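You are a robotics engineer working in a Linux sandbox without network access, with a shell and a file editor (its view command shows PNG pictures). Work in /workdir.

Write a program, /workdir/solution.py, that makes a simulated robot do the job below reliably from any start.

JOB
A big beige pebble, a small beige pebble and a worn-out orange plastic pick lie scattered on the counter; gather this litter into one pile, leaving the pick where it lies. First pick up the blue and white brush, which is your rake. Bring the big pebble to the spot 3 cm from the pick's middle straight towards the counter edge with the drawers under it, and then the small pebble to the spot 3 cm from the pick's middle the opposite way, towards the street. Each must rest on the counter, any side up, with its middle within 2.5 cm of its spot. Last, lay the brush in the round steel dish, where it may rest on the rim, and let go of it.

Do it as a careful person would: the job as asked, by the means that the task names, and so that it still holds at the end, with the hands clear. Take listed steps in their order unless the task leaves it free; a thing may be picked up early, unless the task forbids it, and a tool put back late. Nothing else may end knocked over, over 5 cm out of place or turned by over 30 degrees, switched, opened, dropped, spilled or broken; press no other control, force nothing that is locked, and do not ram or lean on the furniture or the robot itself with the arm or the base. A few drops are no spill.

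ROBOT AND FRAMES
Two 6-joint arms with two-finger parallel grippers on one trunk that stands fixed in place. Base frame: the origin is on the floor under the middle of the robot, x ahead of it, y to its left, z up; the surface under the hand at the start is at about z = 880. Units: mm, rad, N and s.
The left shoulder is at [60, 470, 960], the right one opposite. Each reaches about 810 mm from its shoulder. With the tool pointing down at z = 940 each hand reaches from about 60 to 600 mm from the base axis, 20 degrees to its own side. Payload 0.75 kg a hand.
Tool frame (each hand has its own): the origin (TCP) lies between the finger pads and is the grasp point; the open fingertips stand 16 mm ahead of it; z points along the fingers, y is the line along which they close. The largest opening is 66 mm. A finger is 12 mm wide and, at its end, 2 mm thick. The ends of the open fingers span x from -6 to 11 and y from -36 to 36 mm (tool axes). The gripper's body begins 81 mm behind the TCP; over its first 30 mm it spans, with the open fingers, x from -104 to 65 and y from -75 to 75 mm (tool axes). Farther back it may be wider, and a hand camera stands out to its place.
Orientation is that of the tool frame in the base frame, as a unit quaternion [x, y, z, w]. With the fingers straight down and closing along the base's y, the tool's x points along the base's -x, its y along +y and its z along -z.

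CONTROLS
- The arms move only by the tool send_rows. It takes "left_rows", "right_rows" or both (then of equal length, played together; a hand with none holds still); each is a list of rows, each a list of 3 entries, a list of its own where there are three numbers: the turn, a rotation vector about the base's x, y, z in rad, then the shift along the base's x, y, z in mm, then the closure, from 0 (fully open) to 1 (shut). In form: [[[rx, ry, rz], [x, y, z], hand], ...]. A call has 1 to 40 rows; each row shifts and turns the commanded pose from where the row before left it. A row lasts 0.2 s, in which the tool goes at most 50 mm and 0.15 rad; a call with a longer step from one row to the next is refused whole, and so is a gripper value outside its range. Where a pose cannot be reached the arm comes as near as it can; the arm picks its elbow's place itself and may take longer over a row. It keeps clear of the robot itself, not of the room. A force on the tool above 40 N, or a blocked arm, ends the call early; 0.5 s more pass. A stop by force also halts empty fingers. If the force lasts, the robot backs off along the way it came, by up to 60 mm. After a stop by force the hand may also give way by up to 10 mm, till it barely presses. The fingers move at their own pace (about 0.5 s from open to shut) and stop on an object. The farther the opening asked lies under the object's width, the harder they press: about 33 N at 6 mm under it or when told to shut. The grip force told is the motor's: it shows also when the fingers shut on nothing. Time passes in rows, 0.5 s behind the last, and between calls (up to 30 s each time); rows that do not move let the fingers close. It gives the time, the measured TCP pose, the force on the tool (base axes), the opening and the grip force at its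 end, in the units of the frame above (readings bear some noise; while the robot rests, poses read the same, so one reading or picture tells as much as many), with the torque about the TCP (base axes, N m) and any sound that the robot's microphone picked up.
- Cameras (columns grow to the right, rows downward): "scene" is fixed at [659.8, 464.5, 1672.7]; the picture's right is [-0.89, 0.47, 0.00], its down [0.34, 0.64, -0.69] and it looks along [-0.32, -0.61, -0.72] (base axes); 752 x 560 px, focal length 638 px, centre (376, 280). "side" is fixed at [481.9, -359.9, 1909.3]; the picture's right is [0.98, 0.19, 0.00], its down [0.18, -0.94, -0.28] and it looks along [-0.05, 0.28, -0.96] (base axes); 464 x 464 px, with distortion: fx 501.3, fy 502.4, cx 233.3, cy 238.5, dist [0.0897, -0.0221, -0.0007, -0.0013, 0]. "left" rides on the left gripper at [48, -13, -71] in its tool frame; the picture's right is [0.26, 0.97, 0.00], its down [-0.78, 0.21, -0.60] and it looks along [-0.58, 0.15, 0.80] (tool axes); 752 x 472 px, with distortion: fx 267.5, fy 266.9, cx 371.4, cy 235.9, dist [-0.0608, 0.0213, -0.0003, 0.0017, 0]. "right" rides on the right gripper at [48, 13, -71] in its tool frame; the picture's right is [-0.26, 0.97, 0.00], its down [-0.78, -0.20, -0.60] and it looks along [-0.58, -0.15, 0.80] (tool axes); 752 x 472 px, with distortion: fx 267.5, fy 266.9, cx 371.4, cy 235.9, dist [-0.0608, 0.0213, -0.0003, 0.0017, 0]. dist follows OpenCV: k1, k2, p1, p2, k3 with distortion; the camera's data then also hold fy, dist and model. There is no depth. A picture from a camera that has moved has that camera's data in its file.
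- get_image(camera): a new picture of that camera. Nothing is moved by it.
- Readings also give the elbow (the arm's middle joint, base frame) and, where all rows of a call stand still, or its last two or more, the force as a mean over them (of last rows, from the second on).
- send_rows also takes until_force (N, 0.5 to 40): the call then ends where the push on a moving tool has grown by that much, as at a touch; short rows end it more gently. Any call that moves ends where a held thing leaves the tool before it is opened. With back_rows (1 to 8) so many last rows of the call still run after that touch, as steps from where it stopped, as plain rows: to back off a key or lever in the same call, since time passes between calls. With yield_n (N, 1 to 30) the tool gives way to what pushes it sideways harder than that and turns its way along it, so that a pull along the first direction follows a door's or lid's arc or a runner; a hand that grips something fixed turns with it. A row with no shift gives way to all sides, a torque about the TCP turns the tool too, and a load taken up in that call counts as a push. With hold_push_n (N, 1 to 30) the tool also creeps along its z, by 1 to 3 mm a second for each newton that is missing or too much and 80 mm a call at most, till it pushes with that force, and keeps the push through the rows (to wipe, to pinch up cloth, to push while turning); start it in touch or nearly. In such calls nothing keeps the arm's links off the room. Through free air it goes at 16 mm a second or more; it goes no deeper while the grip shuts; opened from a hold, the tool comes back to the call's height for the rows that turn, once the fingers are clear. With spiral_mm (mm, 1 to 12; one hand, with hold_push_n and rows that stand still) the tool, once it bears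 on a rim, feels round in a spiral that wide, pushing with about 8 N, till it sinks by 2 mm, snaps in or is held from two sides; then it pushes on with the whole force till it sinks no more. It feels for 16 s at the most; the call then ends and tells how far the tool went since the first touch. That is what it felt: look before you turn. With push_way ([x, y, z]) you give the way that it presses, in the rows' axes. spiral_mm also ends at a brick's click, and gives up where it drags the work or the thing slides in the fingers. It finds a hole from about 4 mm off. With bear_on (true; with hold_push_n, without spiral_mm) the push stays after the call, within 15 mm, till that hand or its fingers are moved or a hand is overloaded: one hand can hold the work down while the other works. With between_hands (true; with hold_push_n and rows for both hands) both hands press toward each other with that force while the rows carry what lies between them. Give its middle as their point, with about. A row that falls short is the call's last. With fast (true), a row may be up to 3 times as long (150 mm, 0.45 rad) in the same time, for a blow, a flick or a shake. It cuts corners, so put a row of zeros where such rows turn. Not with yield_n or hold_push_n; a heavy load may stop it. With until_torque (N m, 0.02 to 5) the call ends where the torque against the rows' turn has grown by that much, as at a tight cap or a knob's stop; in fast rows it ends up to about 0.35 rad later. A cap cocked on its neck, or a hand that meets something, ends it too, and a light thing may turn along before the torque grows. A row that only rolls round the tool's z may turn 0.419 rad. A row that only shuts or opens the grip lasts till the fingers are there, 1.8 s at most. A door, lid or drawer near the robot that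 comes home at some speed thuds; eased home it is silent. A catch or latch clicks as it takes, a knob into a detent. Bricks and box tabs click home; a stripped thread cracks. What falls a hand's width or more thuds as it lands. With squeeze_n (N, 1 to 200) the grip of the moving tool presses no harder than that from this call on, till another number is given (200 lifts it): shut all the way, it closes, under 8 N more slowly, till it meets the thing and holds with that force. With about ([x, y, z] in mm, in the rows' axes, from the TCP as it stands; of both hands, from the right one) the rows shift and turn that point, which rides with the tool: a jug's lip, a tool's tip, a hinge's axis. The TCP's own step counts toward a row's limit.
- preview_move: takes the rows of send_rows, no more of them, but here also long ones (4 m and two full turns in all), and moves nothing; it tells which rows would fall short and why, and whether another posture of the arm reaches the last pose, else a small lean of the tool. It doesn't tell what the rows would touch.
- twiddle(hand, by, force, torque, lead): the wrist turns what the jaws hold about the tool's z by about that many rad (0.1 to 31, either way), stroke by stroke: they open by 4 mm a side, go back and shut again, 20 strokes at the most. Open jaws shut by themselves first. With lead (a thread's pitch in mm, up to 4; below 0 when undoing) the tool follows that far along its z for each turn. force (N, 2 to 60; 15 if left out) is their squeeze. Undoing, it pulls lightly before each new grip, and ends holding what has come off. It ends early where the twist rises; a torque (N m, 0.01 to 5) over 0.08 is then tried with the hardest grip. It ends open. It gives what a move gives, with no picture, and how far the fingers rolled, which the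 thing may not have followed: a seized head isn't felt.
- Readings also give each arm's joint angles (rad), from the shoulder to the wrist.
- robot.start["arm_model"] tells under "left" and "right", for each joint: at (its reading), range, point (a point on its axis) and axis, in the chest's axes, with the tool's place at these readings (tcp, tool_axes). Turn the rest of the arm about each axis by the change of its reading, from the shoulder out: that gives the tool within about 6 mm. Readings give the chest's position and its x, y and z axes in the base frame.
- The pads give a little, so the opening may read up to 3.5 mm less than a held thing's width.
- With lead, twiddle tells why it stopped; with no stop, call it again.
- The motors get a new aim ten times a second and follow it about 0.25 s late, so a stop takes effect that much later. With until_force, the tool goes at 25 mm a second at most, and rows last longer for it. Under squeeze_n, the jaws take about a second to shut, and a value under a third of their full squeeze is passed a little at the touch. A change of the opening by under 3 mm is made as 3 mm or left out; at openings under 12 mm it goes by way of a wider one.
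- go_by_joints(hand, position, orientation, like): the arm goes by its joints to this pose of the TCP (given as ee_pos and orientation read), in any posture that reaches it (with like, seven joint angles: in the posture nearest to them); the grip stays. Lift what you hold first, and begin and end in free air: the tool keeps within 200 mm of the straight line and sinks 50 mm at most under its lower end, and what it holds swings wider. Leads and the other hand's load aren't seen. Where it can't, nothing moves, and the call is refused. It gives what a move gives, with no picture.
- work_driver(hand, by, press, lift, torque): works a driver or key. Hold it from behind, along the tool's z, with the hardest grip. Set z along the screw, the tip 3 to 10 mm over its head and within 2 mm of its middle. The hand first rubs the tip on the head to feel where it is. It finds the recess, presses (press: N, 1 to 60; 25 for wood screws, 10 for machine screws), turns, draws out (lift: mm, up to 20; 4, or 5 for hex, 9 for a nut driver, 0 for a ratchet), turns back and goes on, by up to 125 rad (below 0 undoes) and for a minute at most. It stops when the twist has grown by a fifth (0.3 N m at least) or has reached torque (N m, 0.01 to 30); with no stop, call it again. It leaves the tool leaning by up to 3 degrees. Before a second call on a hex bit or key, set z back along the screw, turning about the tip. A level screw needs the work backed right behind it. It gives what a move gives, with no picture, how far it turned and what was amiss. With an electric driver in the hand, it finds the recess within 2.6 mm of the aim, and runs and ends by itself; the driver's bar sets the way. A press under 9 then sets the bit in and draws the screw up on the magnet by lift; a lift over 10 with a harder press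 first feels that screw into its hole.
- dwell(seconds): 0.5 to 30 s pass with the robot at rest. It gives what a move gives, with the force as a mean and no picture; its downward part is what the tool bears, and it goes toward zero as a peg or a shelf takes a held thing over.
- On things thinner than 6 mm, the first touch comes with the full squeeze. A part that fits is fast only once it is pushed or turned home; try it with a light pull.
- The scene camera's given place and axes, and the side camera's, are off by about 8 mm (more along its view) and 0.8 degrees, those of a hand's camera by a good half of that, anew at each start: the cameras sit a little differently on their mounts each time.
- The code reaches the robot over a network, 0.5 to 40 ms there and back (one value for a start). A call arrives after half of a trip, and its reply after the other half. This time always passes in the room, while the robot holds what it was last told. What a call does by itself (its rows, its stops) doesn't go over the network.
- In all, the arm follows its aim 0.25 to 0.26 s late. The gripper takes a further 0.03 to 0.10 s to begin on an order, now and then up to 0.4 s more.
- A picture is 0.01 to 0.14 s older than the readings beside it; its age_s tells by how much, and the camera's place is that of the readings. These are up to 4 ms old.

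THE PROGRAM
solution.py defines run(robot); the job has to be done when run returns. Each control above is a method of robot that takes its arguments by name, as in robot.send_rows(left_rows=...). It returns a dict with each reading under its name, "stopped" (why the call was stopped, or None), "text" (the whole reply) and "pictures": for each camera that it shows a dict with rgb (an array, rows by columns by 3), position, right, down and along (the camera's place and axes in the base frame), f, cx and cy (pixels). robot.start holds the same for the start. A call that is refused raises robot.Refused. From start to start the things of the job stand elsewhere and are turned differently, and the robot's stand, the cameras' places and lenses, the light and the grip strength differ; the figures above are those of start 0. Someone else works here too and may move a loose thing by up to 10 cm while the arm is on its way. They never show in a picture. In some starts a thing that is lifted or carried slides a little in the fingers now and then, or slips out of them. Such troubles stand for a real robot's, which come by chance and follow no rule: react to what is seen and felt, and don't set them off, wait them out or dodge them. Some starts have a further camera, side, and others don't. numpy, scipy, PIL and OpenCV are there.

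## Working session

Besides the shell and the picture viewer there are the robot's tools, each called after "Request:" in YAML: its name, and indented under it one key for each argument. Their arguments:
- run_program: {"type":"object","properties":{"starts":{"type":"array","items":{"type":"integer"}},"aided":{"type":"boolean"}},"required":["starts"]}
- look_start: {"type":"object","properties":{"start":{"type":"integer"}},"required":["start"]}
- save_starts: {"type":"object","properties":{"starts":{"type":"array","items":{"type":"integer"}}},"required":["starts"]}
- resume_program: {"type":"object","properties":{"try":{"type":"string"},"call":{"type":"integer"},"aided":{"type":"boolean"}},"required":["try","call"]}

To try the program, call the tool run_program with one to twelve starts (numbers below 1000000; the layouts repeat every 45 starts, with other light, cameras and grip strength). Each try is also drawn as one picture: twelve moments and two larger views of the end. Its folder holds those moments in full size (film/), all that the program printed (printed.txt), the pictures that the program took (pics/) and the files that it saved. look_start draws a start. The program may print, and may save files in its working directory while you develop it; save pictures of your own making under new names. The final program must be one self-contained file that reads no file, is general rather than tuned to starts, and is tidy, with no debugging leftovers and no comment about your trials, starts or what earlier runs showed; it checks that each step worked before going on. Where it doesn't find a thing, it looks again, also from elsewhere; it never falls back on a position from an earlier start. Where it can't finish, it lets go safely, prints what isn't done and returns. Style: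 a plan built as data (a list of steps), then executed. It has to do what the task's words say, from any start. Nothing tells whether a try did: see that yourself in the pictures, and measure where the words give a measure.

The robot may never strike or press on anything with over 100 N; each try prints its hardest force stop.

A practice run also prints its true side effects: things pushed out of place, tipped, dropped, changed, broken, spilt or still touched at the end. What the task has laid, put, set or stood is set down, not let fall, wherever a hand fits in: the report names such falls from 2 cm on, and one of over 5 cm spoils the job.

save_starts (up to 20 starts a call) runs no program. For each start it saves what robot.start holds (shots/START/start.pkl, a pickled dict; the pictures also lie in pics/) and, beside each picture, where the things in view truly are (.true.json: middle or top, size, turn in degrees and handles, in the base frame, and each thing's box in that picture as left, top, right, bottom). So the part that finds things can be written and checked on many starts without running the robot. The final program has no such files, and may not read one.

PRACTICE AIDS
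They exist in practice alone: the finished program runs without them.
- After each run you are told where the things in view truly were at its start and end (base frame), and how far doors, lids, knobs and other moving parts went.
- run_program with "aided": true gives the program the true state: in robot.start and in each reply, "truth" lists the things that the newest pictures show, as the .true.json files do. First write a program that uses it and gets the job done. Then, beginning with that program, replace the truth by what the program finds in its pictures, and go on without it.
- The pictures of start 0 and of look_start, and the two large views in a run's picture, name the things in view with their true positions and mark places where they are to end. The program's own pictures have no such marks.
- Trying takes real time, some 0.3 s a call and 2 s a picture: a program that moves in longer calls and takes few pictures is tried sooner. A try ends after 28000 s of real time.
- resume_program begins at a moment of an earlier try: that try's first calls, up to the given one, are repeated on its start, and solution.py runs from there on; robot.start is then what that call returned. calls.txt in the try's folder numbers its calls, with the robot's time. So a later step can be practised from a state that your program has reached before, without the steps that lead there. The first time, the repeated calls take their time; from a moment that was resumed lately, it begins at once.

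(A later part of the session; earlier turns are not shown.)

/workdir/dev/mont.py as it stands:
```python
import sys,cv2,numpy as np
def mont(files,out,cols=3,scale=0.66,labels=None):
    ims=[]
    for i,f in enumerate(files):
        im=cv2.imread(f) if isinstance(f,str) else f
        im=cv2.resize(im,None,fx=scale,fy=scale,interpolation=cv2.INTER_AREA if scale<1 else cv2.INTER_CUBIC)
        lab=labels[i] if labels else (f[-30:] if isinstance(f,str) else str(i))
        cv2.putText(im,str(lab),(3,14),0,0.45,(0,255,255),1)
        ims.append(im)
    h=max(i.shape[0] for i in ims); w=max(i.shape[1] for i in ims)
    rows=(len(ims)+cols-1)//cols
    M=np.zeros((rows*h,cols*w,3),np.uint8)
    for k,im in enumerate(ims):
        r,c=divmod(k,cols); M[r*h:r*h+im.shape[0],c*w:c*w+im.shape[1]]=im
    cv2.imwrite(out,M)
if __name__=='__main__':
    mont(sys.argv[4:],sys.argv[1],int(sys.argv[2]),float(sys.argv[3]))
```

Request:
run_program:
  starts: [0,14,18,21,22,24,25,27,30,31,32,34]
  aided: true

```text
start 0: the program ran to its end; ended at 386 s after 239 calls; force stops 0; side effects: none; picture: runs/015_start0/film.png
truly, at the start (base frame, mm): board brush middle [512.0, -318.0, 888.0], turned -107.0 degrees; pebble middle [321.0, 92.0, 885.0], turned -28.0 degrees; repair counter middle [686.0, 226.0, 441.0], turned -90.0 degrees; pebble middle [554.0, 8.0, 884.0], turned -164.0 degrees; steel parts dish middle [701.0, -174.0, 901.0], turned 170.0 degrees; orange opening pick middle [411.0, -139.0, 880.0], turned -90.0 degrees; heater temperature dial middle [596.0, -410.0, 917.0], turned to 0.0 degrees (shut -135.0, open 135.0); tool drawer middle [467.0, 37.0, 761.0], slid to 0.0 (shut 0.0, open 340.0); lid middle [655.0, -28.0, 1090.0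], turned 180.0 degrees; heater switch middle [600.0, -458.0, 918.0], turned to -9.0 degrees (shut -9.0, open 9.0); ticket drawer middle [466.0, -415.0, 752.0], slid to 0.0 (shut 0.0, open 340.0); cleaning alcohol bottle middle [655.0, -28.0, 986.0], turned -180.0 degrees; screen heater middle [675.0, -385.0, 926.0], turned -90.0 degrees; yellowed printed case middle [624.0, 204.0, 885.0], turned -91.0 degrees; screen cleaner trigger middle [605.0, -539.0, 1060.0], turned to -0.0 degrees (shut 0.0, open 20.0); white usb cable middle [673.0, 100.0, 885.0]
truly, at the end (base frame, mm): board brush middle [651.0, -174.0, 925.0], turned 0.0 degrees; pebble middle [381.0, -140.0, 885.0], turned -81.0 degrees; repair counter middle [686.0, 226.0, 441.0], turned -90.0 degrees; pebble middle [443.0, -140.0, 884.0], turned -100.0 degrees; steel parts dish middle [701.0, -174.0, 901.0], turned 170.0 degrees; orange opening pick middle [411.0, -139.0, 880.0], turned -90.0 degrees; heater temperature dial middle [596.0, -410.0, 917.0], turned to 0.0 degrees (shut -135.0, open 135.0); heater switch middle [600.0, -458.0, 918.0], turned to -9.0 degrees (shut -9.0, open 9.0); lid middle [655.0, -28.0, 1090.0], turned 180.0 degrees; ticket drawer middle [466.0, -415.0, 752.0], slid to 0.0 (shut 0.0, open 340.0); cleaning alcohol bottle middle [655.0, -28.0, 986.0], turned -180.0 degrees; screen heater middle [675.0, -385.0, 926.0], turned -90.0 degrees; screen cleaner trigger middle [605.0, -539.0, 1060.0], turned to -0.0 degrees (shut 0.0, open 20.0); tool drawer middle [467.0, 37.0, 761.0], slid to 0.0 (shut 0.0, open 340.0); screen cleaner middle [605.0, -570.0, 992.0], turned -90.0 degrees; lid middle [750.0, -22.0, 1070.0], turned 180.0 degrees
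truly, parts that move: heater temperature dial turns from -135 (shut) to 135 (open) degrees: 0 at the start, 0 to 0 on the way, 0 at the end; tool drawer slides from 0 (shut) to 340 (open) mm: 0 at the start, 0 to 0 on the way, 0 at the end; heater switch turns from -9 (shut) to 9 (open) degrees: -9 at the start, -9 to -9 on the way, -9 at the end; ticket drawer slides from 0 (shut) to 340 (open) mm: 0 at the start, 0 to 0 on the way, 0 at the end; screen cleaner trigger turns from 0 (shut) to 20 (open) degrees: -0 at the start, -0 to -0 on the way, -0 at the end; battery drawer slides from 0 (shut) to 340 (open) mm: 0 at the start, 0 to 0 on the way, 0 at the end; hutch socket switch turns from -8 (shut) to 8 (open) degrees: -8 at the start, -8 to -8 on the way, -8 at the end
Trying again: the dish does not show under the brush.
Both pebbles lie by the pick and the brush lies in the dish.

start 14: the program ran to its end; ended at 235 s after 144 calls; force stops 0; side effects: none; picture: runs/015_start14/film.png
truly, at the start (base frame, mm): board brush middle [337.0, -334.0, 888.0], turned 27.0 degrees; pebble middle [327.0, 24.0, 885.0], turned 69.0 degrees; repair counter middle [636.0, 226.0, 441.0], turned -90.0 degrees; pebble middle [324.0, 153.0, 884.0], turned -15.0 degrees; steel parts dish middle [523.0, -154.0, 901.0], turned -178.0 degrees; orange opening pick middle [463.0, -6.0, 880.0], turned -90.0 degrees; lid middle [605.0, -28.0, 1090.0], turned 180.0 degrees; tool drawer middle [417.0, 37.0, 761.0], slid to 0.0 (shut 0.0, open 340.0); cleaning alcohol bottle middle [605.0, -28.0, 986.0], turned -180.0 degrees; yellowed printed case middle [574.0, 204.0, 885.0], turned -91.0 degrees; heater temperature dial middle [546.0, -410.0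, 917.0], turned to 0.0 degrees (shut -135.0, open 135.0); white usb cable middle [623.0, 100.0, 885.0]; heater switch middle [550.0, -458.0, 918.0], turned to -9.0 degrees (shut -9.0, open 9.0); screen heater middle [625.0, -385.0, 926.0], turned -90.0 degrees; screen cleaner trigger middle [555.0, -539.0, 1060.0], turned to -0.0 degrees (shut 0.0, open 20.0); ticket drawer middle [416.0, -415.0, 752.0], slid to 0.0 (shut 0.0, open 340.0)
truly, at the end (base frame, mm): board brush middle [494.0, -146.0, 921.0], turned -20.0 degrees; pebble middle [429.0, -8.0, 885.0], turned 60.0 degrees; repair counter middle [636.0, 226.0, 441.0], turned -90.0 degrees; pebble middle [503.0, -10.0, 884.0], turned 17.0 degrees; steel parts dish middle [523.0, -154.0, 901.0], turned -178.0 degrees; orange opening pick middle [463.0, -6.0, 880.0], turned -90.0 degrees; lid middle [605.0, -28.0, 1090.0], turned 180.0 degrees; cleaning alcohol bottle middle [605.0, -28.0, 986.0], turned -180.0 degrees; heater temperature dial middle [546.0, -410.0, 917.0], turned to 0.0 degrees (shut -135.0, open 135.0); heater switch middle [550.0, -458.0, 918.0], turned to -9.0 degrees (shut -9.0, open 9.0); screen heater middle [625.0, -385.0, 926.0], turned -90.0 degrees; screen cleaner trigger middle [555.0, -539.0, 1060.0], turned to -0.0 degrees (shut 0.0, open 20.0); tool drawer middle [417.0, 37.0, 761.0], slid to 0.0 (shut 0.0, open 340.0); ticket drawer middle [416.0, -415.0, 752.0], slid to 0.0 (shut 0.0, open 340.0); lid middle [700.0, -22.0, 1070.0], turned 180.0 degrees
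truly, parts that move: tool drawer slides from 0 (shut) to 340 (open) mm: 0 at the start, 0 to 0 on the way, 0 at the end; heater temperature dial turns from -135 (shut) to 135 (open) degrees: 0 at the start, 0 to 0 on the way, 0 at the end; heater switch turns from -9 (shut) to 9 (open) degrees: -9 at the start, -9 to -9 on the way, -9 at the end; screen cleaner trigger turns from 0 (shut) to 20 (open) degrees: -0 at the start, -0 to -0 on the way, -0 at the end; ticket drawer slides from 0 (shut) to 340 (open) mm: 0 at the start, 0 to 0 on the way, 0 at the end; battery drawer slides from 0 (shut) to 340 (open) mm: 0 at the start, 0 to 0 on the way, 0 at the end; hutch socket switch turns from -8 (shut) to 8 (open) degrees: -8 at the start, -8 to -8 on the way, -8 at the end
Both pebbles lie by the pick and the brush lies in the dish.

start 18: the program ran to its end; ended at 254 s after 150 calls; force stops 0; side effects: none; picture: runs/015_start18/film.png
truly, at the start (base frame, mm): board brush middle [287.0, -453.0, 888.0], turned 140.0 degrees; pebble middle [368.0, 110.0, 885.0], turned -130.0 degrees; repair counter middle [636.0, 126.0, 441.0], turned -90.0 degrees; pebble middle [280.0, 46.0, 884.0], turned -79.0 degrees; steel parts dish middle [648.0, -265.0, 901.0], turned -95.0 degrees; orange opening pick middle [402.0, -67.0, 880.0], turned -90.0 degrees; heater temperature dial middle [546.0, -510.0, 917.0], turned to 0.0 degrees (shut -135.0, open 135.0); lid middle [605.0, -128.0, 1090.0], turned 180.0 degrees; screen heater middle [625.0, -485.0, 926.0], turned -90.0 degrees; cleaning alcohol bottle middle [605.0, -128.0, 986.0], turned 180.0 degrees; heater switch middle [550.0, -558.0, 918.0], turned to -9.0 degrees (shut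 -9.0, open 9.0); tool drawer middle [417.0, -63.0, 761.0], slid to 0.0 (shut 0.0, open 340.0); yellowed printed case middle [574.0, 104.0, 885.0], turned -91.0 degrees; screen cleaner trigger middle [555.0, -639.0, 1060.0], turned to -0.0 degrees (shut 0.0, open 20.0); lid middle [700.0, -122.0, 1070.0], turned 180.0 degrees; white usb cable middle [623.0, 0.0, 885.0]
truly, at the end (base frame, mm): board brush middle [615.0, -264.0, 922.0], turned 0.0 degrees; pebble middle [369.0, -66.0, 885.0], turned -120.0 degrees; repair counter middle [636.0, 126.0, 441.0], turned -90.0 degrees; pebble middle [441.0, -69.0, 884.0], turned -20.0 degrees; steel parts dish middle [648.0, -265.0, 901.0], turned -95.0 degrees; heater temperature dial middle [546.0, -510.0, 917.0], turned to 0.0 degrees (shut -135.0, open 135.0); lid middle [605.0, -128.0, 1090.0], turned 180.0 degrees; cleaning alcohol bottle middle [605.0, -128.0, 986.0], turned 180.0 degrees; screen heater middle [625.0, -485.0, 926.0], turned -90.0 degrees; heater switch middle [550.0, -558.0, 918.0], turned to -9.0 degrees (shut -9.0, open 9.0); screen cleaner trigger middle [555.0, -639.0, 1060.0], turned to -0.0 degrees (shut 0.0, open 20.0); orange opening pick middle [402.0, -67.0, 880.0], turned -90.0 degrees; lid middle [700.0, -122.0, 1070.0], turned 180.0 degrees; hutch socket switch middle [760.0, -307.0, 985.0], turned to -8.0 degrees (shut -8.0, open 8.0); contact cleaner can middle [700.0, -122.0, 977.0], turned 180.0 degrees; screen cleaner middle [555.0, -670.0, 992.0], turned -90.0 degrees
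truly, parts that move: heater temperature dial turns from -135 (shut) to 135 (open) degrees: 0 at the start, 0 to 0 on the way, 0 at the end; heater switch turns from -9 (shut) to 9 (open) degrees: -9 at the start, -9 to -9 on the way, -9 at the end; tool drawer slides from 0 (shut) to 340 (open) mm: 0 at the start, 0 to 0 on the way, 0 at the end; screen cleaner trigger turns from 0 (shut) to 20 (open) degrees: -0 at the start, -0 to -0 on the way, -0 at the end; hutch socket switch turns from -8 (shut) to 8 (open) degrees: -8 at the start, -8 to -8 on the way, -8 at the end; ticket drawer slides from 0 (shut) to 340 (open) mm: 0 at the start, 0 to 0 on the way, 0 at the end; battery drawer slides from 0 (shut) to 340 (open) mm: 0 at the start, 0 to 0 on the way, 0 at the end
Both pebbles lie by the pick and the brush lies in the dish.

start 21: the program ran to its end; ended at 337 s after 202 calls; force stops 0; side effects: none; picture: runs/015_start21/film.png
truly, at the start (base frame, mm): board brush middle [362.0, -310.0, 888.0], turned -151.0 degrees; pebble middle [308.0, 91.0, 885.0], turned -139.0 degrees; repair counter middle [636.0, 126.0, 441.0], turned -90.0 degrees; pebble middle [495.0, -31.0, 884.0], turned -12.0 degrees; steel parts dish middle [648.0, -277.0, 901.0], turned 96.0 degrees; orange opening pick middle [324.0, -131.0, 880.0], turned -90.0 degrees; tool drawer middle [417.0, -63.0, 761.0], slid to 0.0 (shut 0.0, open 340.0); yellowed printed case middle [574.0, 104.0, 885.0], turned -91.0 degrees; lid middle [605.0, -128.0, 1090.0], turned 180.0 degrees; cleaning alcohol bottle middle [605.0, -128.0, 986.0], turned 180.0 degrees; white usb cable middle [623.0, 0.0, 885.0]; silver foil battery middle [625.0, 199.0, 885.0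], turned -109.0 degrees; usb cable plug middle [681.0, 14.0, 884.0], turned -128.0 degrees; lid middle [700.0, -122.0, 1070.0], turned 180.0 degrees; contact cleaner can middle [700.0, -122.0, 977.0], turned 180.0 degrees; heater temperature dial middle [546.0, -510.0, 917.0], turned to 0.0 degrees (shut -135.0, open 135.0)
truly, at the end (base frame, mm): board brush middle [611.0, -276.0, 923.0], turned -1.0 degrees; pebble middle [295.0, -135.0, 885.0], turned 132.0 degrees; repair counter middle [636.0, 126.0, 441.0], turned -90.0 degrees; pebble middle [361.0, -132.0, 884.0], turned 9.0 degrees; steel parts dish middle [648.0, -277.0, 901.0], turned 96.0 degrees; orange opening pick middle [324.0, -131.0, 880.0], turned -90.0 degrees; lid middle [605.0, -128.0, 1090.0], turned 180.0 degrees; cleaning alcohol bottle middle [605.0, -128.0, 986.0], turned 180.0 degrees; tool drawer middle [417.0, -63.0, 761.0], slid to 0.0 (shut 0.0, open 340.0); lid middle [700.0, -122.0, 1070.0], turned 180.0 degrees; heater temperature dial middle [546.0, -510.0, 917.0], turned to 0.0 degrees (shut -135.0, open 135.0)
truly, parts that move: tool drawer slides from 0 (shut) to 340 (open) mm: 0 at the start, 0 to 0 on the way, 0 at the end; heater temperature dial turns from -135 (shut) to 135 (open) degrees: 0 at the start, 0 to 0 on the way, 0 at the end; heater switch turns from -9 (shut) to 9 (open) degrees: -9 at the start, -9 to -9 on the way, -9 at the end; screen cleaner trigger turns from 0 (shut) to 20 (open) degrees: -0 at the start, -0 to -0 on the way, -0 at the end; ticket drawer slides from 0 (shut) to 340 (open) mm: 0 at the start, 0 to 0 on the way, 0 at the end; hutch socket switch turns from -8 (shut) to 8 (open) degrees: -8 at the start, -8 to -8 on the way, -8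 at the end; battery drawer slides from 0 (shut) to 340 (open) mm: 0 at the start, 0 to 0 on the way, 0 at the end
Both pebbles lie by the pick and the brush lies in the dish.

start 22: the program ran to its end; ended at 358 s after 204 calls; force stops 0; side effects: none; picture: runs/015_start22/film.png
truly, at the start (base frame, mm): board brush middle [303.0, -296.0, 888.0], turned -146.0 degrees; pebble middle [281.0, 102.0, 885.0], turned -140.0 degrees; repair counter middle [636.0, 126.0, 441.0], turned -90.0 degrees; pebble middle [430.0, 103.0, 884.0], turned 82.0 degrees; steel parts dish middle [632.0, -254.0, 901.0], turned 89.0 degrees; orange opening pick middle [354.0, -87.0, 880.0], turned -90.0 degrees; lid middle [605.0, -128.0, 1090.0], turned 180.0 degrees; cleaning alcohol bottle middle [605.0, -128.0, 986.0], turned -180.0 degrees; yellowed printed case middle [574.0, 104.0, 885.0], turned -91.0 degrees; tool drawer middle [417.0, -63.0, 761.0], slid to 0.0 (shut 0.0, open 340.0); heater temperature dial middle [546.0, -510.0, 917.0], turned to 0.0 degrees (shut -135.0, open 135.0); lid middle [700.0, -122.0, 1070.0], turned 180.0 degrees; white usb cable middle [623.0, 0.0, 885.0]; contact cleaner can middle [700.0, -122.0, 977.0], turned 180.0 degrees; screen heater middle [625.0, -485.0, 926.0], turned -90.0 degrees; heater switch middle [550.0, -558.0, 918.0], turned to -9.0 degrees (shut -9.0, open 9.0)
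truly, at the end (base frame, mm): board brush middle [597.0, -255.0, 922.0], turned -4.0 degrees; pebble middle [325.0, -84.0, 885.0], turned -117.0 degrees; repair counter middle [636.0, 126.0, 441.0], turned -90.0 degrees; pebble middle [389.0, -88.0, 884.0], turned 140.0 degrees; steel parts dish middle [632.0, -254.0, 901.0], turned 89.0 degrees; orange opening pick middle [354.0, -87.0, 880.0], turned -90.0 degrees; lid middle [605.0, -128.0, 1090.0], turned 180.0 degrees; cleaning alcohol bottle middle [605.0, -128.0, 986.0], turned -180.0 degrees; tool drawer middle [417.0, -63.0, 761.0], slid to 0.0 (shut 0.0, open 340.0); lid middle [700.0, -122.0, 1070.0], turned 180.0 degrees; heater temperature dial middle [546.0, -510.0, 917.0], turned to 0.0 degrees (shut -135.0, open 135.0); contact cleaner can middle [700.0, -122.0, 977.0], turned 180.0 degrees; screen heater middle [625.0, -485.0, 926.0], turned -90.0 degrees; heater switch middle [550.0, -558.0, 918.0], turned to -9.0 degrees (shut -9.0, open 9.0); white usb cable middle [623.0, 0.0, 885.0]; hutch socket switch middle [760.0, -307.0, 985.0], turned to -8.0 degrees (shut -8.0, open 8.0)
truly, parts that move: tool drawer slides from 0 (shut) to 340 (open) mm: 0 at the start, 0 to 0 on the way, 0 at the end; heater temperature dial turns from -135 (shut) to 135 (open) degrees: 0 at the start, 0 to 0 on the way, 0 at the end; heater switch turns from -9 (shut) to 9 (open) degrees: -9 at the start, -9 to -9 on the way, -9 at the end; hutch socket switch turns from -8 (shut) to 8 (open) degrees: -8 at the start, -8 to -8 on the way, -8 at the end; screen cleaner trigger turns from 0 (shut) to 20 (open) degrees: -0 at the start, -0 to -0 on the way, -0 at the end; battery drawer slides from 0 (shut) to 340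 (open) mm: 0 at the start, 0 to 0 on the way, 0 at the end
Trying again: the brush is no longer under the hand.
Trying again: the brush has slipped out of the fingers.
Both pebbles lie by the pick and the brush lies in the dish.

start 24: the program ran to its end; ended at 249 s after 150 calls; force stops 0; side effects: none; picture: runs/015_start24/film.png
truly, at the start (base frame, mm): board brush middle [409.0, -283.0, 888.0], turned -126.0 degrees; pebble middle [327.0, -37.0, 885.0], turned -131.0 degrees; repair counter middle [636.0, 226.0, 441.0], turned -90.0 degrees; pebble middle [437.0, 69.0, 884.0], turned 90.0 degrees; steel parts dish middle [616.0, -188.0, 901.0], turned 91.0 degrees; orange opening pick middle [361.0, -143.0, 880.0], turned -90.0 degrees; lid middle [605.0, -28.0, 1090.0], turned 180.0 degrees; tool drawer middle [417.0, 37.0, 761.0], slid to 0.0 (shut 0.0, open 340.0); cleaning alcohol bottle middle [605.0, -28.0, 986.0], turned 180.0 degrees; yellowed printed case middle [574.0, 204.0, 885.0], turned -91.0 degrees; heater temperature dial middle [546.0, -410.0, 917.0], turned to 0.0 degrees (shut -135.0, open 135.0); white usb cable middle [623.0, 100.0, 885.0]; heater switch middle [550.0, -458.0, 918.0], turned to -9.0 degrees (shut -9.0, open 9.0); lid middle [700.0, -22.0, 1070.0], turned 180.0 degrees; screen heater middle [625.0, -385.0, 926.0], turned -90.0 degrees; screen cleaner trigger middle [555.0, -539.0, 1060.0], turned to -0.0 degrees (shut 0.0, open 20.0)
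truly, at the end (base frame, mm): board brush middle [582.0, -184.0, 922.0], turned -5.0 degrees; pebble middle [327.0, -142.0, 885.0], turned -76.0 degrees; repair counter middle [636.0, 226.0, 441.0], turned -90.0 degrees; pebble middle [395.0, -144.0, 884.0], turned 51.0 degrees; steel parts dish middle [616.0, -188.0, 901.0], turned 91.0 degrees; orange opening pick middle [361.0, -143.0, 880.0], turned -90.0 degrees; lid middle [605.0, -28.0, 1090.0], turned 180.0 degrees; cleaning alcohol bottle middle [605.0, -28.0, 986.0], turned 180.0 degrees; heater temperature dial middle [546.0, -410.0, 917.0], turned to 0.0 degrees (shut -135.0, open 135.0); heater switch middle [550.0, -458.0, 918.0], turned to -9.0 degrees (shut -9.0, open 9.0); screen heater middle [625.0, -385.0, 926.0], turned -90.0 degrees; screen cleaner trigger middle [555.0, -539.0, 1060.0], turned to -0.0 degrees (shut 0.0, open 20.0); tool drawer middle [417.0, 37.0, 761.0], slid to 0.0 (shut 0.0, open 340.0); ticket drawer middle [415.0, -415.0, 752.0], slid to 0.0 (shut 0.0, open 340.0); lid middle [700.0, -22.0, 1070.0], turned 180.0 degrees
truly, parts that move: tool drawer slides from 0 (shut) to 340 (open) mm: 0 at the start, 0 to 0 on the way, 0 at the end; heater temperature dial turns from -135 (shut) to 135 (open) degrees: 0 at the start, 0 to 0 on the way, 0 at the end; heater switch turns from -9 (shut) to 9 (open) degrees: -9 at the start, -9 to -9 on the way, -9 at the end; screen cleaner trigger turns from 0 (shut) to 20 (open) degrees: -0 at the start, -0 to -0 on the way, -0 at the end; ticket drawer slides from 0 (shut) to 340 (open) mm: 0 at the start, 0 to 0 on the way, 0 at the end; hutch socket switch turns from -8 (shut) to 8 (open) degrees: -8 at the start, -8 to -8 on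 the way, -8 at the end; battery drawer slides from 0 (shut) to 340 (open) mm: 0 at the start, 0 to 0 on the way, 0 at the end
Both pebbles lie by the pick and the brush lies in the dish.

start 25: the program ran to its end; ended at 264 s after 162 calls; force stops 0; side effects: none; picture: runs/015_start25/film.png
truly, at the start (base frame, mm): board brush middle [358.0, -265.0, 888.0], turned 175.0 degrees; pebble middle [412.0, 176.0, 885.0], turned 111.0 degrees; repair counter middle [636.0, 226.0, 441.0], turned -90.0 degrees; pebble middle [355.0, 124.0, 884.0], turned -94.0 degrees; steel parts dish middle [602.0, -165.0, 901.0], turned -172.0 degrees; orange opening pick middle [421.0, 1.0, 880.0], turned -90.0 degrees; lid middle [605.0, -28.0, 1090.0], turned 180.0 degrees; cleaning alcohol bottle middle [605.0, -28.0, 986.0], turned -180.0 degrees; tool drawer middle [417.0, 37.0, 761.0], slid to 0.0 (shut 0.0, open 340.0); heater temperature dial middle [546.0, -410.0, 917.0], turned to 0.0 degrees (shut -135.0, open 135.0); yellowed printed case middle [574.0, 204.0, 885.0], turned -91.0 degrees; lid middle [700.0, -22.0, 1070.0], turned 180.0 degrees; white usb cable middle [623.0, 100.0, 885.0]; contact cleaner can middle [700.0, -22.0, 977.0], turned 180.0 degrees; screen heater middle [625.0, -385.0, 926.0], turned -90.0 degrees; heater switch middle [550.0, -458.0, 918.0], turned to -9.0 degrees (shut -9.0, open 9.0)
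truly, at the end (base frame, mm): board brush middle [568.0, -169.0, 922.0], turned 0.0 degrees; pebble middle [387.0, 0.0, 885.0], turned 12.0 degrees; repair counter middle [636.0, 226.0, 441.0], turned -90.0 degrees; pebble middle [459.0, -1.0, 884.0], turned -111.0 degrees; steel parts dish middle [602.0, -165.0, 901.0], turned -172.0 degrees; orange opening pick middle [421.0, 1.0, 880.0], turned -90.0 degrees; lid middle [605.0, -28.0, 1090.0], turned 180.0 degrees; cleaning alcohol bottle middle [605.0, -28.0, 986.0], turned -180.0 degrees; tool drawer middle [417.0, 37.0, 761.0], slid to 0.0 (shut 0.0, open 340.0); heater temperature dial middle [546.0, -410.0, 917.0], turned to 0.0 degrees (shut -135.0, open 135.0); lid middle [700.0, -22.0, 1070.0], turned 180.0 degrees; contact cleaner can middle [700.0, -22.0, 977.0], turned 180.0 degrees; screen heater middle [625.0, -385.0, 926.0], turned -90.0 degrees; white usb cable middle [623.0, 100.0, 885.0]; heater switch middle [550.0, -458.0, 918.0], turned to -9.0 degrees (shut -9.0, open 9.0); hutch socket switch middle [760.0, -207.0, 985.0], turned to -8.0 degrees (shut -8.0, open 8.0)
truly, parts that move: tool drawer slides from 0 (shut) to 340 (open) mm: 0 at the start, 0 to 0 on the way, 0 at the end; heater temperature dial turns from -135 (shut) to 135 (open) degrees: 0 at the start, 0 to 0 on the way, 0 at the end; heater switch turns from -9 (shut) to 9 (open) degrees: -9 at the start, -9 to -9 on the way, -9 at the end; hutch socket switch turns from -8 (shut) to 8 (open) degrees: -8 at the start, -8 to -8 on the way, -8 at the end; screen cleaner trigger turns from 0 (shut) to 20 (open) degrees: -0 at the start, -0 to -0 on the way, -0 at the end; ticket drawer slides from 0 (shut) to 340 (open) mm: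 0 at the start, 0 to 0 on the way, 0 at the end; battery drawer slides from 0 (shut) to 340 (open) mm: 0 at the start, 0 to 0 on the way, 0 at the end
Both pebbles lie by the pick and the brush lies in the dish.

start 27: the program ran to its end; ended at 323 s after 186 calls; force stops 0; side effects: none; picture: runs/015_start27/film.png
truly, at the start (base frame, mm): board brush middle [406.0, -385.0, 888.0], turned 52.0 degrees; pebble middle [318.0, -19.0, 885.0], turned 22.0 degrees; repair counter middle [686.0, 176.0, 441.0], turned -90.0 degrees; pebble middle [449.0, 35.0, 884.0], turned 7.0 degrees; steel parts dish middle [666.0, -210.0, 901.0], turned -96.0 degrees; orange opening pick middle [483.0, -179.0, 880.0], turned -90.0 degrees; tool drawer middle [467.0, -13.0, 761.0], slid to 0.0 (shut 0.0, open 340.0); heater temperature dial middle [596.0, -460.0, 917.0], turned to 0.0 degrees (shut -135.0, open 135.0); lid middle [655.0, -78.0, 1090.0], turned 180.0 degrees; cleaning alcohol bottle middle [655.0, -78.0, 986.0], turned 180.0 degrees; heater switch middle [600.0, -508.0, 918.0], turned to -9.0 degrees (shut -9.0, open 9.0); yellowed printed case middle [624.0, 154.0, 885.0], turned -91.0 degrees; screen cleaner trigger middle [605.0, -589.0, 1060.0], turned to -0.0 degrees (shut 0.0, open 20.0); screen heater middle [675.0, -435.0, 926.0], turned -90.0 degrees; white usb cable middle [673.0, 50.0, 885.0]; ticket drawer middle [465.0, -465.0, 752.0], slid to 0.0 (shut 0.0, open 340.0)
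truly, at the end (base frame, mm): board brush middle [634.0, -207.0, 922.0], turned -1.0 degrees; pebble middle [451.0, -176.0, 885.0], turned 24.0 degrees; repair counter middle [686.0, 176.0, 441.0], turned -90.0 degrees; pebble middle [519.0, -179.0, 884.0], turned -12.0 degrees; steel parts dish middle [666.0, -210.0, 901.0], turned -96.0 degrees; orange opening pick middle [483.0, -179.0, 880.0], turned -90.0 degrees; heater temperature dial middle [596.0, -460.0, 917.0], turned to 0.0 degrees (shut -135.0, open 135.0); lid middle [655.0, -78.0, 1090.0], turned 180.0 degrees; heater switch middle [600.0, -508.0, 918.0], turned to -9.0 degrees (shut -9.0, open 9.0); screen cleaner trigger middle [605.0, -589.0, 1060.0], turned to -0.0 degrees (shut 0.0, open 20.0); screen heater middle [675.0, -435.0, 926.0], turned -90.0 degrees; cleaning alcohol bottle middle [655.0, -78.0, 986.0], turned 180.0 degrees; ticket drawer middle [465.0, -465.0, 752.0], slid to 0.0 (shut 0.0, open 340.0)
truly, parts that move: tool drawer slides from 0 (shut) to 340 (open) mm: 0 at the start, 0 to 0 on the way, 0 at the end; heater temperature dial turns from -135 (shut) to 135 (open) degrees: 0 at the start, 0 to 0 on the way, 0 at the end; heater switch turns from -9 (shut) to 9 (open) degrees: -9 at the start, -9 to -9 on the way, -9 at the end; screen cleaner trigger turns from 0 (shut) to 20 (open) degrees: -0 at the start, -0 to -0 on the way, -0 at the end; ticket drawer slides from 0 (shut) to 340 (open) mm: 0 at the start, 0 to 0 on the way, 0 at the end; hutch socket switch turns from -8 (shut) to 8 (open) degrees: -8 at the start, -8 to -8 on the way, -8 at the end; battery drawer slides from 0 (shut) to 340 (open) mm: 0 at the start, 0 to 0 on the way, 0 at the end
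Trying again: the fingers did not close on the brush.
Trying again: the dish does not show under the brush.
Both pebbles lie by the pick and the brush lies in the dish.

start 30: the program ran to its end; ended at 279 s after 154 calls; force stops 0; side effects: none; picture: runs/015_start30/film.png
truly, at the start (base frame, mm): board brush middle [297.0, -389.0, 888.0], turned -154.0 degrees; pebble middle [260.0, 116.0, 885.0], turned 70.0 degrees; repair counter middle [636.0, 176.0, 441.0], turned -90.0 degrees; pebble middle [466.0, 17.0, 884.0], turned -171.0 degrees; steel parts dish middle [667.0, -214.0, 901.0], turned -170.0 degrees; orange opening pick middle [424.0, -94.0, 880.0], turned -90.0 degrees; lid middle [605.0, -78.0, 1090.0], turned 180.0 degrees; tool drawer middle [417.0, -13.0, 761.0], slid to 0.0 (shut 0.0, open 340.0); heater temperature dial middle [546.0, -460.0, 917.0], turned to 0.0 degrees (shut -135.0, open 135.0); yellowed printed case middle [574.0, 154.0, 885.0], turned -91.0 degrees; cleaning alcohol bottle middle [605.0, -78.0, 986.0], turned 180.0 degrees; heater switch middle [550.0, -508.0, 918.0], turned to -9.0 degrees (shut -9.0, open 9.0); screen heater middle [625.0, -435.0, 926.0], turned -90.0 degrees; white usb cable middle [623.0, 50.0, 885.0]; screen cleaner trigger middle [555.0, -589.0, 1060.0], turned to -0.0 degrees (shut 0.0, open 20.0); ticket drawer middle [415.0, -465.0, 752.0], slid to 0.0 (shut 0.0, open 340.0)
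truly, at the end (base frame, mm): board brush middle [624.0, -221.0, 924.0], turned 10.0 degrees; pebble middle [393.0, -94.0, 885.0], turned 23.0 degrees; repair counter middle [636.0, 176.0, 441.0], turned -90.0 degrees; pebble middle [460.0, -92.0, 884.0], turned 164.0 degrees; steel parts dish middle [667.0, -214.0, 901.0], turned -170.0 degrees; orange opening pick middle [424.0, -94.0, 880.0], turned -90.0 degrees; lid middle [605.0, -78.0, 1090.0], turned 180.0 degrees; heater temperature dial middle [546.0, -460.0, 917.0], turned to 0.0 degrees (shut -135.0, open 135.0); cleaning alcohol bottle middle [605.0, -78.0, 986.0], turned 180.0 degrees; heater switch middle [550.0, -508.0, 918.0], turned to -9.0 degrees (shut -9.0, open 9.0); screen heater middle [625.0, -435.0, 926.0], turned -90.0 degrees; screen cleaner trigger middle [555.0, -589.0, 1060.0], turned to -0.0 degrees (shut 0.0, open 20.0); lid middle [700.0, -72.0, 1070.0], turned 180.0 degrees; tool drawer middle [417.0, -13.0, 761.0], slid to 0.0 (shut 0.0, open 340.0); screen cleaner middle [555.0, -620.0, 992.0], turned -90.0 degrees; contact cleaner can middle [700.0, -72.0, 977.0], turned 180.0 degrees
truly, parts that move: tool drawer slides from 0 (shut) to 340 (open) mm: 0 at the start, 0 to 0 on the way, 0 at the end; heater temperature dial turns from -135 (shut) to 135 (open) degrees: 0 at the start, 0 to 0 on the way, 0 at the end; heater switch turns from -9 (shut) to 9 (open) degrees: -9 at the start, -9 to -9 on the way, -9 at the end; screen cleaner trigger turns from 0 (shut) to 20 (open) degrees: -0 at the start, -0 to -0 on the way, -0 at the end; ticket drawer slides from 0 (shut) to 340 (open) mm: 0 at the start, 0 to 0 on the way, 0 at the end; hutch socket switch turns from -8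 (shut) to 8 (open) degrees: -8 at the start, -8 to -8 on the way, -8 at the end; battery drawer slides from 0 (shut) to 340 (open) mm: 0 at the start, 0 to 0 on the way, 0 at the end
Trying again: the dish does not show under the brush.
Both pebbles lie by the pick and the brush lies in the dish.

start 31: the program ran to its end; ended at 257 s after 139 calls; force stops 0; side effects: none; picture: runs/015_start31/film.png
truly, at the start (base frame, mm): board brush middle [426.0, -454.0, 888.0], turned 47.0 degrees; pebble middle [414.0, 39.0, 885.0], turned -26.0 degrees; repair counter middle [636.0, 126.0, 441.0], turned -90.0 degrees; pebble middle [347.0, -15.0, 884.0], turned -8.0 degrees; steel parts dish middle [597.0, -271.0, 901.0], turned 23.0 degrees; orange opening pick middle [451.0, -86.0, 880.0], turned -90.0 degrees; tool drawer middle [417.0, -63.0, 761.0], slid to 0.0 (shut 0.0, open 340.0); lid middle [605.0, -128.0, 1090.0], turned 180.0 degrees; yellowed printed case middle [574.0, 104.0, 885.0], turned -91.0 degrees; cleaning alcohol bottle middle [605.0, -128.0, 986.0], turned 180.0 degrees; white usb cable middle [623.0, 0.0, 885.0]; silver foil battery middle [625.0, 199.0, 885.0], turned -109.0 degrees; usb cable plug middle [681.0, 14.0, 884.0], turned -128.0 degrees; lid middle [700.0, -122.0, 1070.0], turned 180.0 degrees; heater temperature dial middle [546.0, -510.0, 917.0], turned to 0.0 degrees (shut -135.0, open 135.0)
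truly, at the end (base frame, mm): board brush middle [565.0, -263.0, 922.0], turned -14.0 degrees; pebble middle [421.0, -87.0, 885.0], turned 6.0 degrees; repair counter middle [636.0, 126.0, 441.0], turned -90.0 degrees; pebble middle [491.0, -88.0, 884.0], turned -12.0 degrees; steel parts dish middle [597.0, -271.0, 901.0], turned 23.0 degrees; orange opening pick middle [451.0, -86.0, 880.0], turned -90.0 degrees; lid middle [605.0, -128.0, 1090.0], turned 180.0 degrees; cleaning alcohol bottle middle [605.0, -128.0, 986.0], turned 180.0 degrees; tool drawer middle [417.0, -63.0, 761.0], slid to 0.0 (shut 0.0, open 340.0); lid middle [700.0, -122.0, 1070.0], turned 180.0 degrees; heater temperature dial middle [546.0, -510.0, 917.0], turned to 0.0 degrees (shut -135.0, open 135.0)
truly, parts that move: tool drawer slides from 0 (shut) to 340 (open) mm: 0 at the start, 0 to 0 on the way, 0 at the end; heater temperature dial turns from -135 (shut) to 135 (open) degrees: 0 at the start, 0 to 0 on the way, 0 at the end; heater switch turns from -9 (shut) to 9 (open) degrees: -9 at the start, -9 to -9 on the way, -9 at the end; screen cleaner trigger turns from 0 (shut) to 20 (open) degrees: -0 at the start, -0 to -0 on the way, -0 at the end; ticket drawer slides from 0 (shut) to 340 (open) mm: 0 at the start, 0 to 0 on the way, 0 at the end; hutch socket switch turns from -8 (shut) to 8 (open) degrees: -8 at the start, -8 to -8 on the way, -8 at the end; battery drawer slides from 0 (shut) to 340 (open) mm: 0 at the start, 0 to 0 on the way, 0 at the end
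Both pebbles lie by the pick and the brush lies in the dish.

start 32: the program ran to its end; ended at 244 s after 141 calls; force stops 0; side effects: none; picture: runs/015_start32/film.png
truly, at the start (base frame, mm): board brush middle [451.0, -412.0, 888.0], turned -92.0 degrees; pebble middle [318.0, 65.0, 885.0], turned 165.0 degrees; repair counter middle [686.0, 126.0, 441.0], turned -90.0 degrees; pebble middle [451.0, -31.0, 884.0], turned 172.0 degrees; steel parts dish middle [701.0, -270.0, 901.0], turned 13.0 degrees; orange opening pick middle [356.0, -135.0, 880.0], turned -90.0 degrees; heater temperature dial middle [596.0, -510.0, 917.0], turned to 0.0 degrees (shut -135.0, open 135.0); screen cleaner trigger middle [605.0, -639.0, 1060.0], turned to -0.0 degrees (shut 0.0, open 20.0); heater switch middle [600.0, -558.0, 918.0], turned to -9.0 degrees (shut -9.0, open 9.0); tool drawer middle [467.0, -63.0, 761.0], slid to 0.0 (shut 0.0, open 340.0); screen heater middle [675.0, -485.0, 926.0], turned -90.0 degrees; yellowed printed case middle [624.0, 104.0, 885.0], turned -91.0 degrees; lid middle [655.0, -128.0, 1090.0], turned 180.0 degrees; screen cleaner middle [605.0, -670.0, 992.0], turned -90.0 degrees; ticket drawer middle [465.0, -515.0, 752.0], slid to 0.0 (shut 0.0, open 340.0); cleaning alcohol bottle middle [655.0, -128.0, 986.0], turned 180.0 degrees
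truly, at the end (base frame, mm): board brush middle [666.0, -273.0, 922.0], turned 1.0 degrees; pebble middle [323.0, -132.0, 885.0], turned 123.0 degrees; repair counter middle [686.0, 126.0, 441.0], turned -90.0 degrees; pebble middle [389.0, -132.0, 884.0], turned 139.0 degrees; steel parts dish middle [701.0, -270.0, 901.0], turned 13.0 degrees; heater temperature dial middle [596.0, -510.0, 917.0], turned to 0.0 degrees (shut -135.0, open 135.0); screen cleaner trigger middle [605.0, -639.0, 1060.0], turned to -0.0 degrees (shut 0.0, open 20.0); heater switch middle [600.0, -558.0, 918.0], turned to -9.0 degrees (shut -9.0, open 9.0); orange opening pick middle [356.0, -135.0, 880.0], turned -90.0 degrees; screen heater middle [675.0, -485.0, 926.0], turned -90.0 degrees; lid middle [655.0, -128.0, 1090.0], turned 180.0 degrees; screen cleaner middle [605.0, -670.0, 992.0], turned -90.0 degrees; ticket drawer middle [465.0, -515.0, 752.0], slid to 0.0 (shut 0.0, open 340.0); cleaning alcohol bottle middle [655.0, -128.0, 986.0], turned 180.0 degrees
truly, parts that move: heater temperature dial turns from -135 (shut) to 135 (open) degrees: 0 at the start, 0 to 0 on the way, 0 at the end; screen cleaner trigger turns from 0 (shut) to 20 (open) degrees: -0 at the start, -0 to -0 on the way, -0 at the end; heater switch turns from -9 (shut) to 9 (open) degrees: -9 at the start, -9 to -9 on the way, -9 at the end; tool drawer slides from 0 (shut) to 340 (open) mm: 0 at the start, 0 to 0 on the way, 0 at the end; ticket drawer slides from 0 (shut) to 340 (open) mm: 0 at the start, 0 to 0 on the way, 0 at the end; battery drawer slides from 0 (shut) to 340 (open) mm: 0 at the start, 0 to 0 on the way, 0 at the end; hutch socket switch turns from -8 (shut) to 8 (open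) degrees: -8 at the start, -8 to -8 on the way, -8 at the end
Both pebbles lie by the pick and the brush lies in the dish.

start 34: the program ran to its end; ended at 235 s after 139 calls; force stops 0; side effects: none; picture: runs/015_start34/film.png
truly, at the start (base frame, mm): board brush middle [337.0, -256.0, 888.0], turned -55.0 degrees; pebble middle [345.0, 198.0, 885.0], turned 41.0 degrees; repair counter middle [686.0, 226.0, 441.0], turned -90.0 degrees; pebble middle [529.0, -9.0, 884.0], turned -8.0 degrees; steel parts dish middle [661.0, -153.0, 901.0], turned 178.0 degrees; orange opening pick middle [378.0, 31.0, 880.0], turned -90.0 degrees; tool drawer middle [467.0, 37.0, 761.0], slid to 0.0 (shut 0.0, open 340.0); yellowed printed case middle [624.0, 204.0, 885.0], turned -91.0 degrees; lid middle [655.0, -28.0, 1090.0], turned 180.0 degrees; cleaning alcohol bottle middle [655.0, -28.0, 986.0], turned -180.0 degrees; white usb cable middle [673.0, 100.0, 885.0]; heater temperature dial middle [596.0, -410.0, 917.0], turned to 0.0 degrees (shut -135.0, open 135.0); silver foil battery middle [675.0, 299.0, 885.0], turned -109.0 degrees; usb cable plug middle [731.0, 114.0, 884.0], turned -128.0 degrees; heater switch middle [600.0, -458.0, 918.0], turned to -9.0 degrees (shut -9.0, open 9.0)
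truly, at the end (base frame, mm): board brush middle [624.0, -155.0, 923.0], turned 3.0 degrees; pebble middle [347.0, 30.0, 885.0], turned 39.0 degrees; repair counter middle [686.0, 226.0, 441.0], turned -90.0 degrees; pebble middle [416.0, 30.0, 884.0], turned -15.0 degrees; steel parts dish middle [661.0, -153.0, 901.0], turned 178.0 degrees; orange opening pick middle [378.0, 31.0, 880.0], turned -90.0 degrees; lid middle [655.0, -28.0, 1090.0], turned 180.0 degrees; cleaning alcohol bottle middle [655.0, -28.0, 986.0], turned -180.0 degrees; heater temperature dial middle [596.0, -410.0, 917.0], turned to 0.0 degrees (shut -135.0, open 135.0); heater switch middle [600.0, -458.0, 918.0], turned to -9.0 degrees (shut -9.0, open 9.0)
truly, parts that move: tool drawer slides from 0 (shut) to 340 (open) mm: 0 at the start, 0 to 0 on the way, 0 at the end; heater temperature dial turns from -135 (shut) to 135 (open) degrees: 0 at the start, 0 to 0 on the way, 0 at the end; heater switch turns from -9 (shut) to 9 (open) degrees: -9 at the start, -9 to -9 on the way, -9 at the end; ticket drawer slides from 0 (shut) to 340 (open) mm: 0 at the start, 0 to 0 on the way, 0 at the end; screen cleaner trigger turns from 0 (shut) to 20 (open) degrees: -0 at the start, -0 to -0 on the way, -0 at the end; battery drawer slides from 0 (shut) to 340 (open) mm: 0 at the start, 0 to 0 on the way, 0 at the end; hutch socket switch turns from -8 (shut) to 8 (open) degrees: -8 at the start, -8 to -8 on the way, -8 at the end
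Both pebbles lie by the pick and the brush lies in the dish.
```

```bash
cd /workdir && python3 dev/sum.py 015 014; cat dev/log.py | head -60; ls runs/015_start0 runs/015_start0/film
```

```text
014_start13 214s looks 37 strokes bbb | big 4 small 266 brush-dish 347 t0 |  | tip3.2 w13.9 tip-0.5 w13.9 | 
     -17/47 -x2 30/42 31/41x3 31/42x5 36/41
     variant 2 forced grasp 0.0 -0.3 0.0 0.0 T: the brush is no longer under the hand. forced grasp 0.0 -0.3 0.0 0.0 upset big upset small upset pick Stopped: a test. Not done: f; rake the small pebble to its spot; u; lay the brush in the dish; see that the pile still holds; draw the hand clear.
014_start15 435s looks 77 strokes bbbbsss | big 3 small 7 brush-dish 36 t14 |  | tip4.2 w13.5 tip-0.5 w14.0 | 
     30/38 -x2 29/39x2 29/39? 29/39 29/39? 39/44 30/39 29/39x4 30/40 29/40 30/40x5 29/40 30/40 29/40x6 29/41 29/40x3 29/41 29/40 29/41x2 28/41x17 -x2
     variant 1 forced grasp -0.3 0.518 0.06009675709579326 0.0 upset big upset small upset pick upset dish T: the dish does not show under the brush.
015_start0 386s looks 62 strokes bbbbbbbssss | big 1 small 2 brush-dish 50 t21 |  | tip2.9 w14.0 tip0.8 w13.7 | 
     34/34 -x2 34/35x2 32/36x4 32/37x5 32/36 32/37x8 33/37 32/37 32/37? 33/37 33/38x12 -x2
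     T: the dish does not show under the brush.
015_start14 235s looks 42 strokes bbssss | big 4 small 11 brush-dish 30 t17 |  | tip-1.3 w13.9 | 
     27/37x9 27/38x2 27/37 27/38x8 -x2
015_start18 254s looks 43 strokes bbbsss | big 3 small 9 brush-dish 33 t13 |  | tip-1.7 w13.7 | 
     31/40x2 31/41x2 32/41x2 32/42x15 -x2
015_start21 337s looks 52 strokes bbbbbbsss | big 4 small 7 brush-dish 37 t14 |  | tip-0.5 w13.7 tip-1.5 w13.7 | 
     30/41x2 31/41 34/41 38/40 38/41x3 40/41x5 43/41x2 46/40 46/41 46/40 -x2 30/43x3 31/43 30/43 31/43 30/43 31/43 33/43 35/43 -x2
015_start22 358s looks 54 strokes bbbbsss | big 3 small 5 brush-dish 35 t14 |  | tip-0.9 w13.6 tip-1.2 w13.9 tip-1.1 w13.9 | 253:): the held thing left the tool;
     30/39x2 33/38 33/39x2 32/39 35/38x2 39/37x3 41/36 45/35 45/37 -x5 28/41 29/41x2 32/40x2 32/41 32/40x4 -x2
     T: the brush is no longer under the hand. T: the brush has slipped out of the fingers.
015_start24 249s looks 42 strokes bbsss | big 4 small 4 brush-dish 34 t14 |  | tip-0.2 w13.9 tip-0.8 w13.7 | 
     25/41x3 25/43x2 32/42x2 32/43x4 39/42 42/42 44/42 48/42x2 -x2 28/42x2 -x2
015_start25 264s looks 46 strokes bbbbsss | big 4 small 8 brush-dish 34 t14 |  | tip-0.2 w13.8 | 
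     28/39x23 -x3
015_start27 323s looks 52 strokes bbbbsss | big 4 small 6 brush-dish 32 t13 |  | tip-0.8 w0.0 tip-0.7 w13.7 | 
     26/42x3 26/43x2 26/42 26/43x5 26/42x2 26/43x2 27/43x9 -x2
     T: the fingers did not close on the brush. T: the dish does not show under the brush.
015_start30 279s looks 46 strokes bbbbss | big 1 small 6 brush-dish 44 t14 |  | tip-1.0 w13.7 | 
     33/36x6 33/37x3 32/37x5 33/37 32/37 33/37 32/37 33/37x2 32/38 33/37x2 -x3
     T: the dish does not show under the brush.
015_start31 257s looks 42 strokes bbsss | big 1 small 10 brush-dish 33 t14 |  | tip-0.9 w13.8 | 
     28/41x3 30/41x16 33/41 -x2
015_start32 244s looks 42 strokes bbbss | big 4 small 4 brush-dish 35 t15 |  | tip-0.1 w13.7 | 
     35/38 34/38 35/38 35/39x5 35/38x2 35/39x10 -x2
015_start34 235s looks 41 strokes bbbss | big 1 small 8 brush-dish 37 t14 |  | tip-0.2 w13.6 | 
     31/40x2 32/40x3 32/41 32/40 32/41x10 -x2
import sys,pickle,glob; sys.path.insert(0,'/workdir/dev')
exec(open('/workdir/dev/clean.py').read())
from mont import mont
np.set_printoptions(suppress=True,precision=1,linewidth=220)
def load(run): return pickle.load(open(glob.glob(f'/workdir/runs/{run}*/log.pkl')[0] if not glob.glob(f'/workdir/runs/{run}/log.pkl') else f'/workdir/runs/{run}/log.pkl','rb'))
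def things(r,T):
    for t in r.get('truth',[]):
        n={'board brush':'brush','orange opening pick':'pick','steel parts dish':'dish'}.get(t['name'])
        if t['name']=='pebble': n='big' if max(t['size'])>19 else 'small'
        if n: T[n]=t
def shots(L):
    """(index, Shot, state) for every picture, with the calibration of its time"""
    arm=Arm(L[0][2]); out=[]
    for i,(n,k,r) in enumerate(L):
        if n=='get_image':
            st=next((kk for nn,kk,_ in L[i:] if 'errors' in kk),None)
            p=dict(r['pictures']['right']); p['rgb']=cv2.imdecode(p['png'],1)
            if st: arm.set_errors(st['errors'])
            q=arm.joints_of_picture(p); s=Shot(p,arm.camera(arm.pose(q))); s.joints=q; s.mount=arm.mount; out.append((i,s,st))
    return out
def timeline(L,a=0,b=10**9,verbose=True):
    T={}; clock=0; last=''; arm=Arm(L[0][2]); w=0
    for i,(n,k,r) in enumerate(L):
        things(r,T); clock=r.get('clock',clock); w=r.get('right_width',w)
        tr=' '.join('%s %d,%d'%(m,*T[m]['centre'][:2]) for m in('big','small','pick') if m in T)
        br=T.get('brush'); br='br %d,%d,%d y%d t%d foot%d'%(*br['centre'],br['yaw'],br['tilt'],br['foot_top_z'][0]-880) if br else ''
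        if not a<=i<=b: last=tr; continue
        o=None
        if 'errors' in k: arm.set_errors(k['errors'])
        g=k.get('grip'); gs='grip %.1f %.1f'%(np.degrees(g[0]),g[1]) if g else ''
        if n=='send_rows' and (r['stopped'] or verbose>1): o='rows %d close %.2f w %.1f F %s %s'%(len(k.get('right_rows',[])),k.get('right_rows',[[0,0,0]])[0][2],w,r['right_wrist_force'],r['stopped'])
        if n=='mark:look' and verbose: o='look z%.0f w%.1f %s %s'%(arm.pose(k['q'])[0][2],w,gs,br)
        if n=='mark:go' and verbose>1: o='go z%.1f err %s %s'%(k['target'][0][2],arm.pose(k['q'])[0]-k['target'][0],br)
        if n in('mark:find','mark:survey','mark:find_dish'): o=n[5:]+' '+' '.join('%s %d,%d'%(m,*p) for m,p in k['places'].items())+(' edge %.0f %.3f'%k['edge'] if 'survey' in n else '')
        if n=='mark:next_stroke': o='STROKE %s %s->%s h%.0f r%.0f s%.0f'%(k['name'],k['start'],k['end'],np.degrees(bearing(k['axes'][:,0])),np.degrees(np.arcsin(k['axes'][2,1])),np.degrees(-np.arcsin(k['axes'][2,0])))
        if n=='mark:lay_down': o='laid '+br
        if o: print('%3d %3.0fs %s'%(i,clock,o),('   TRUE '+tr) if tr!=last else ''); last=tr
if __name__=='__main__':
    timeline(load(sys.argv[1]),*map(int,sys.argv[2:]))
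runs/015_start0:
calls.txt
film
film.png
log.pkl
pics
printed.txt
solution.py

runs/015_start0/film:
00_0s.png
01_18s.png
02_45s.png
03_68s.png
04_88s.png
05_112s.png
06_138s.png
07_180s.png
08_214s.png
09_256s.png
10_330s.png
11_386s.png
```

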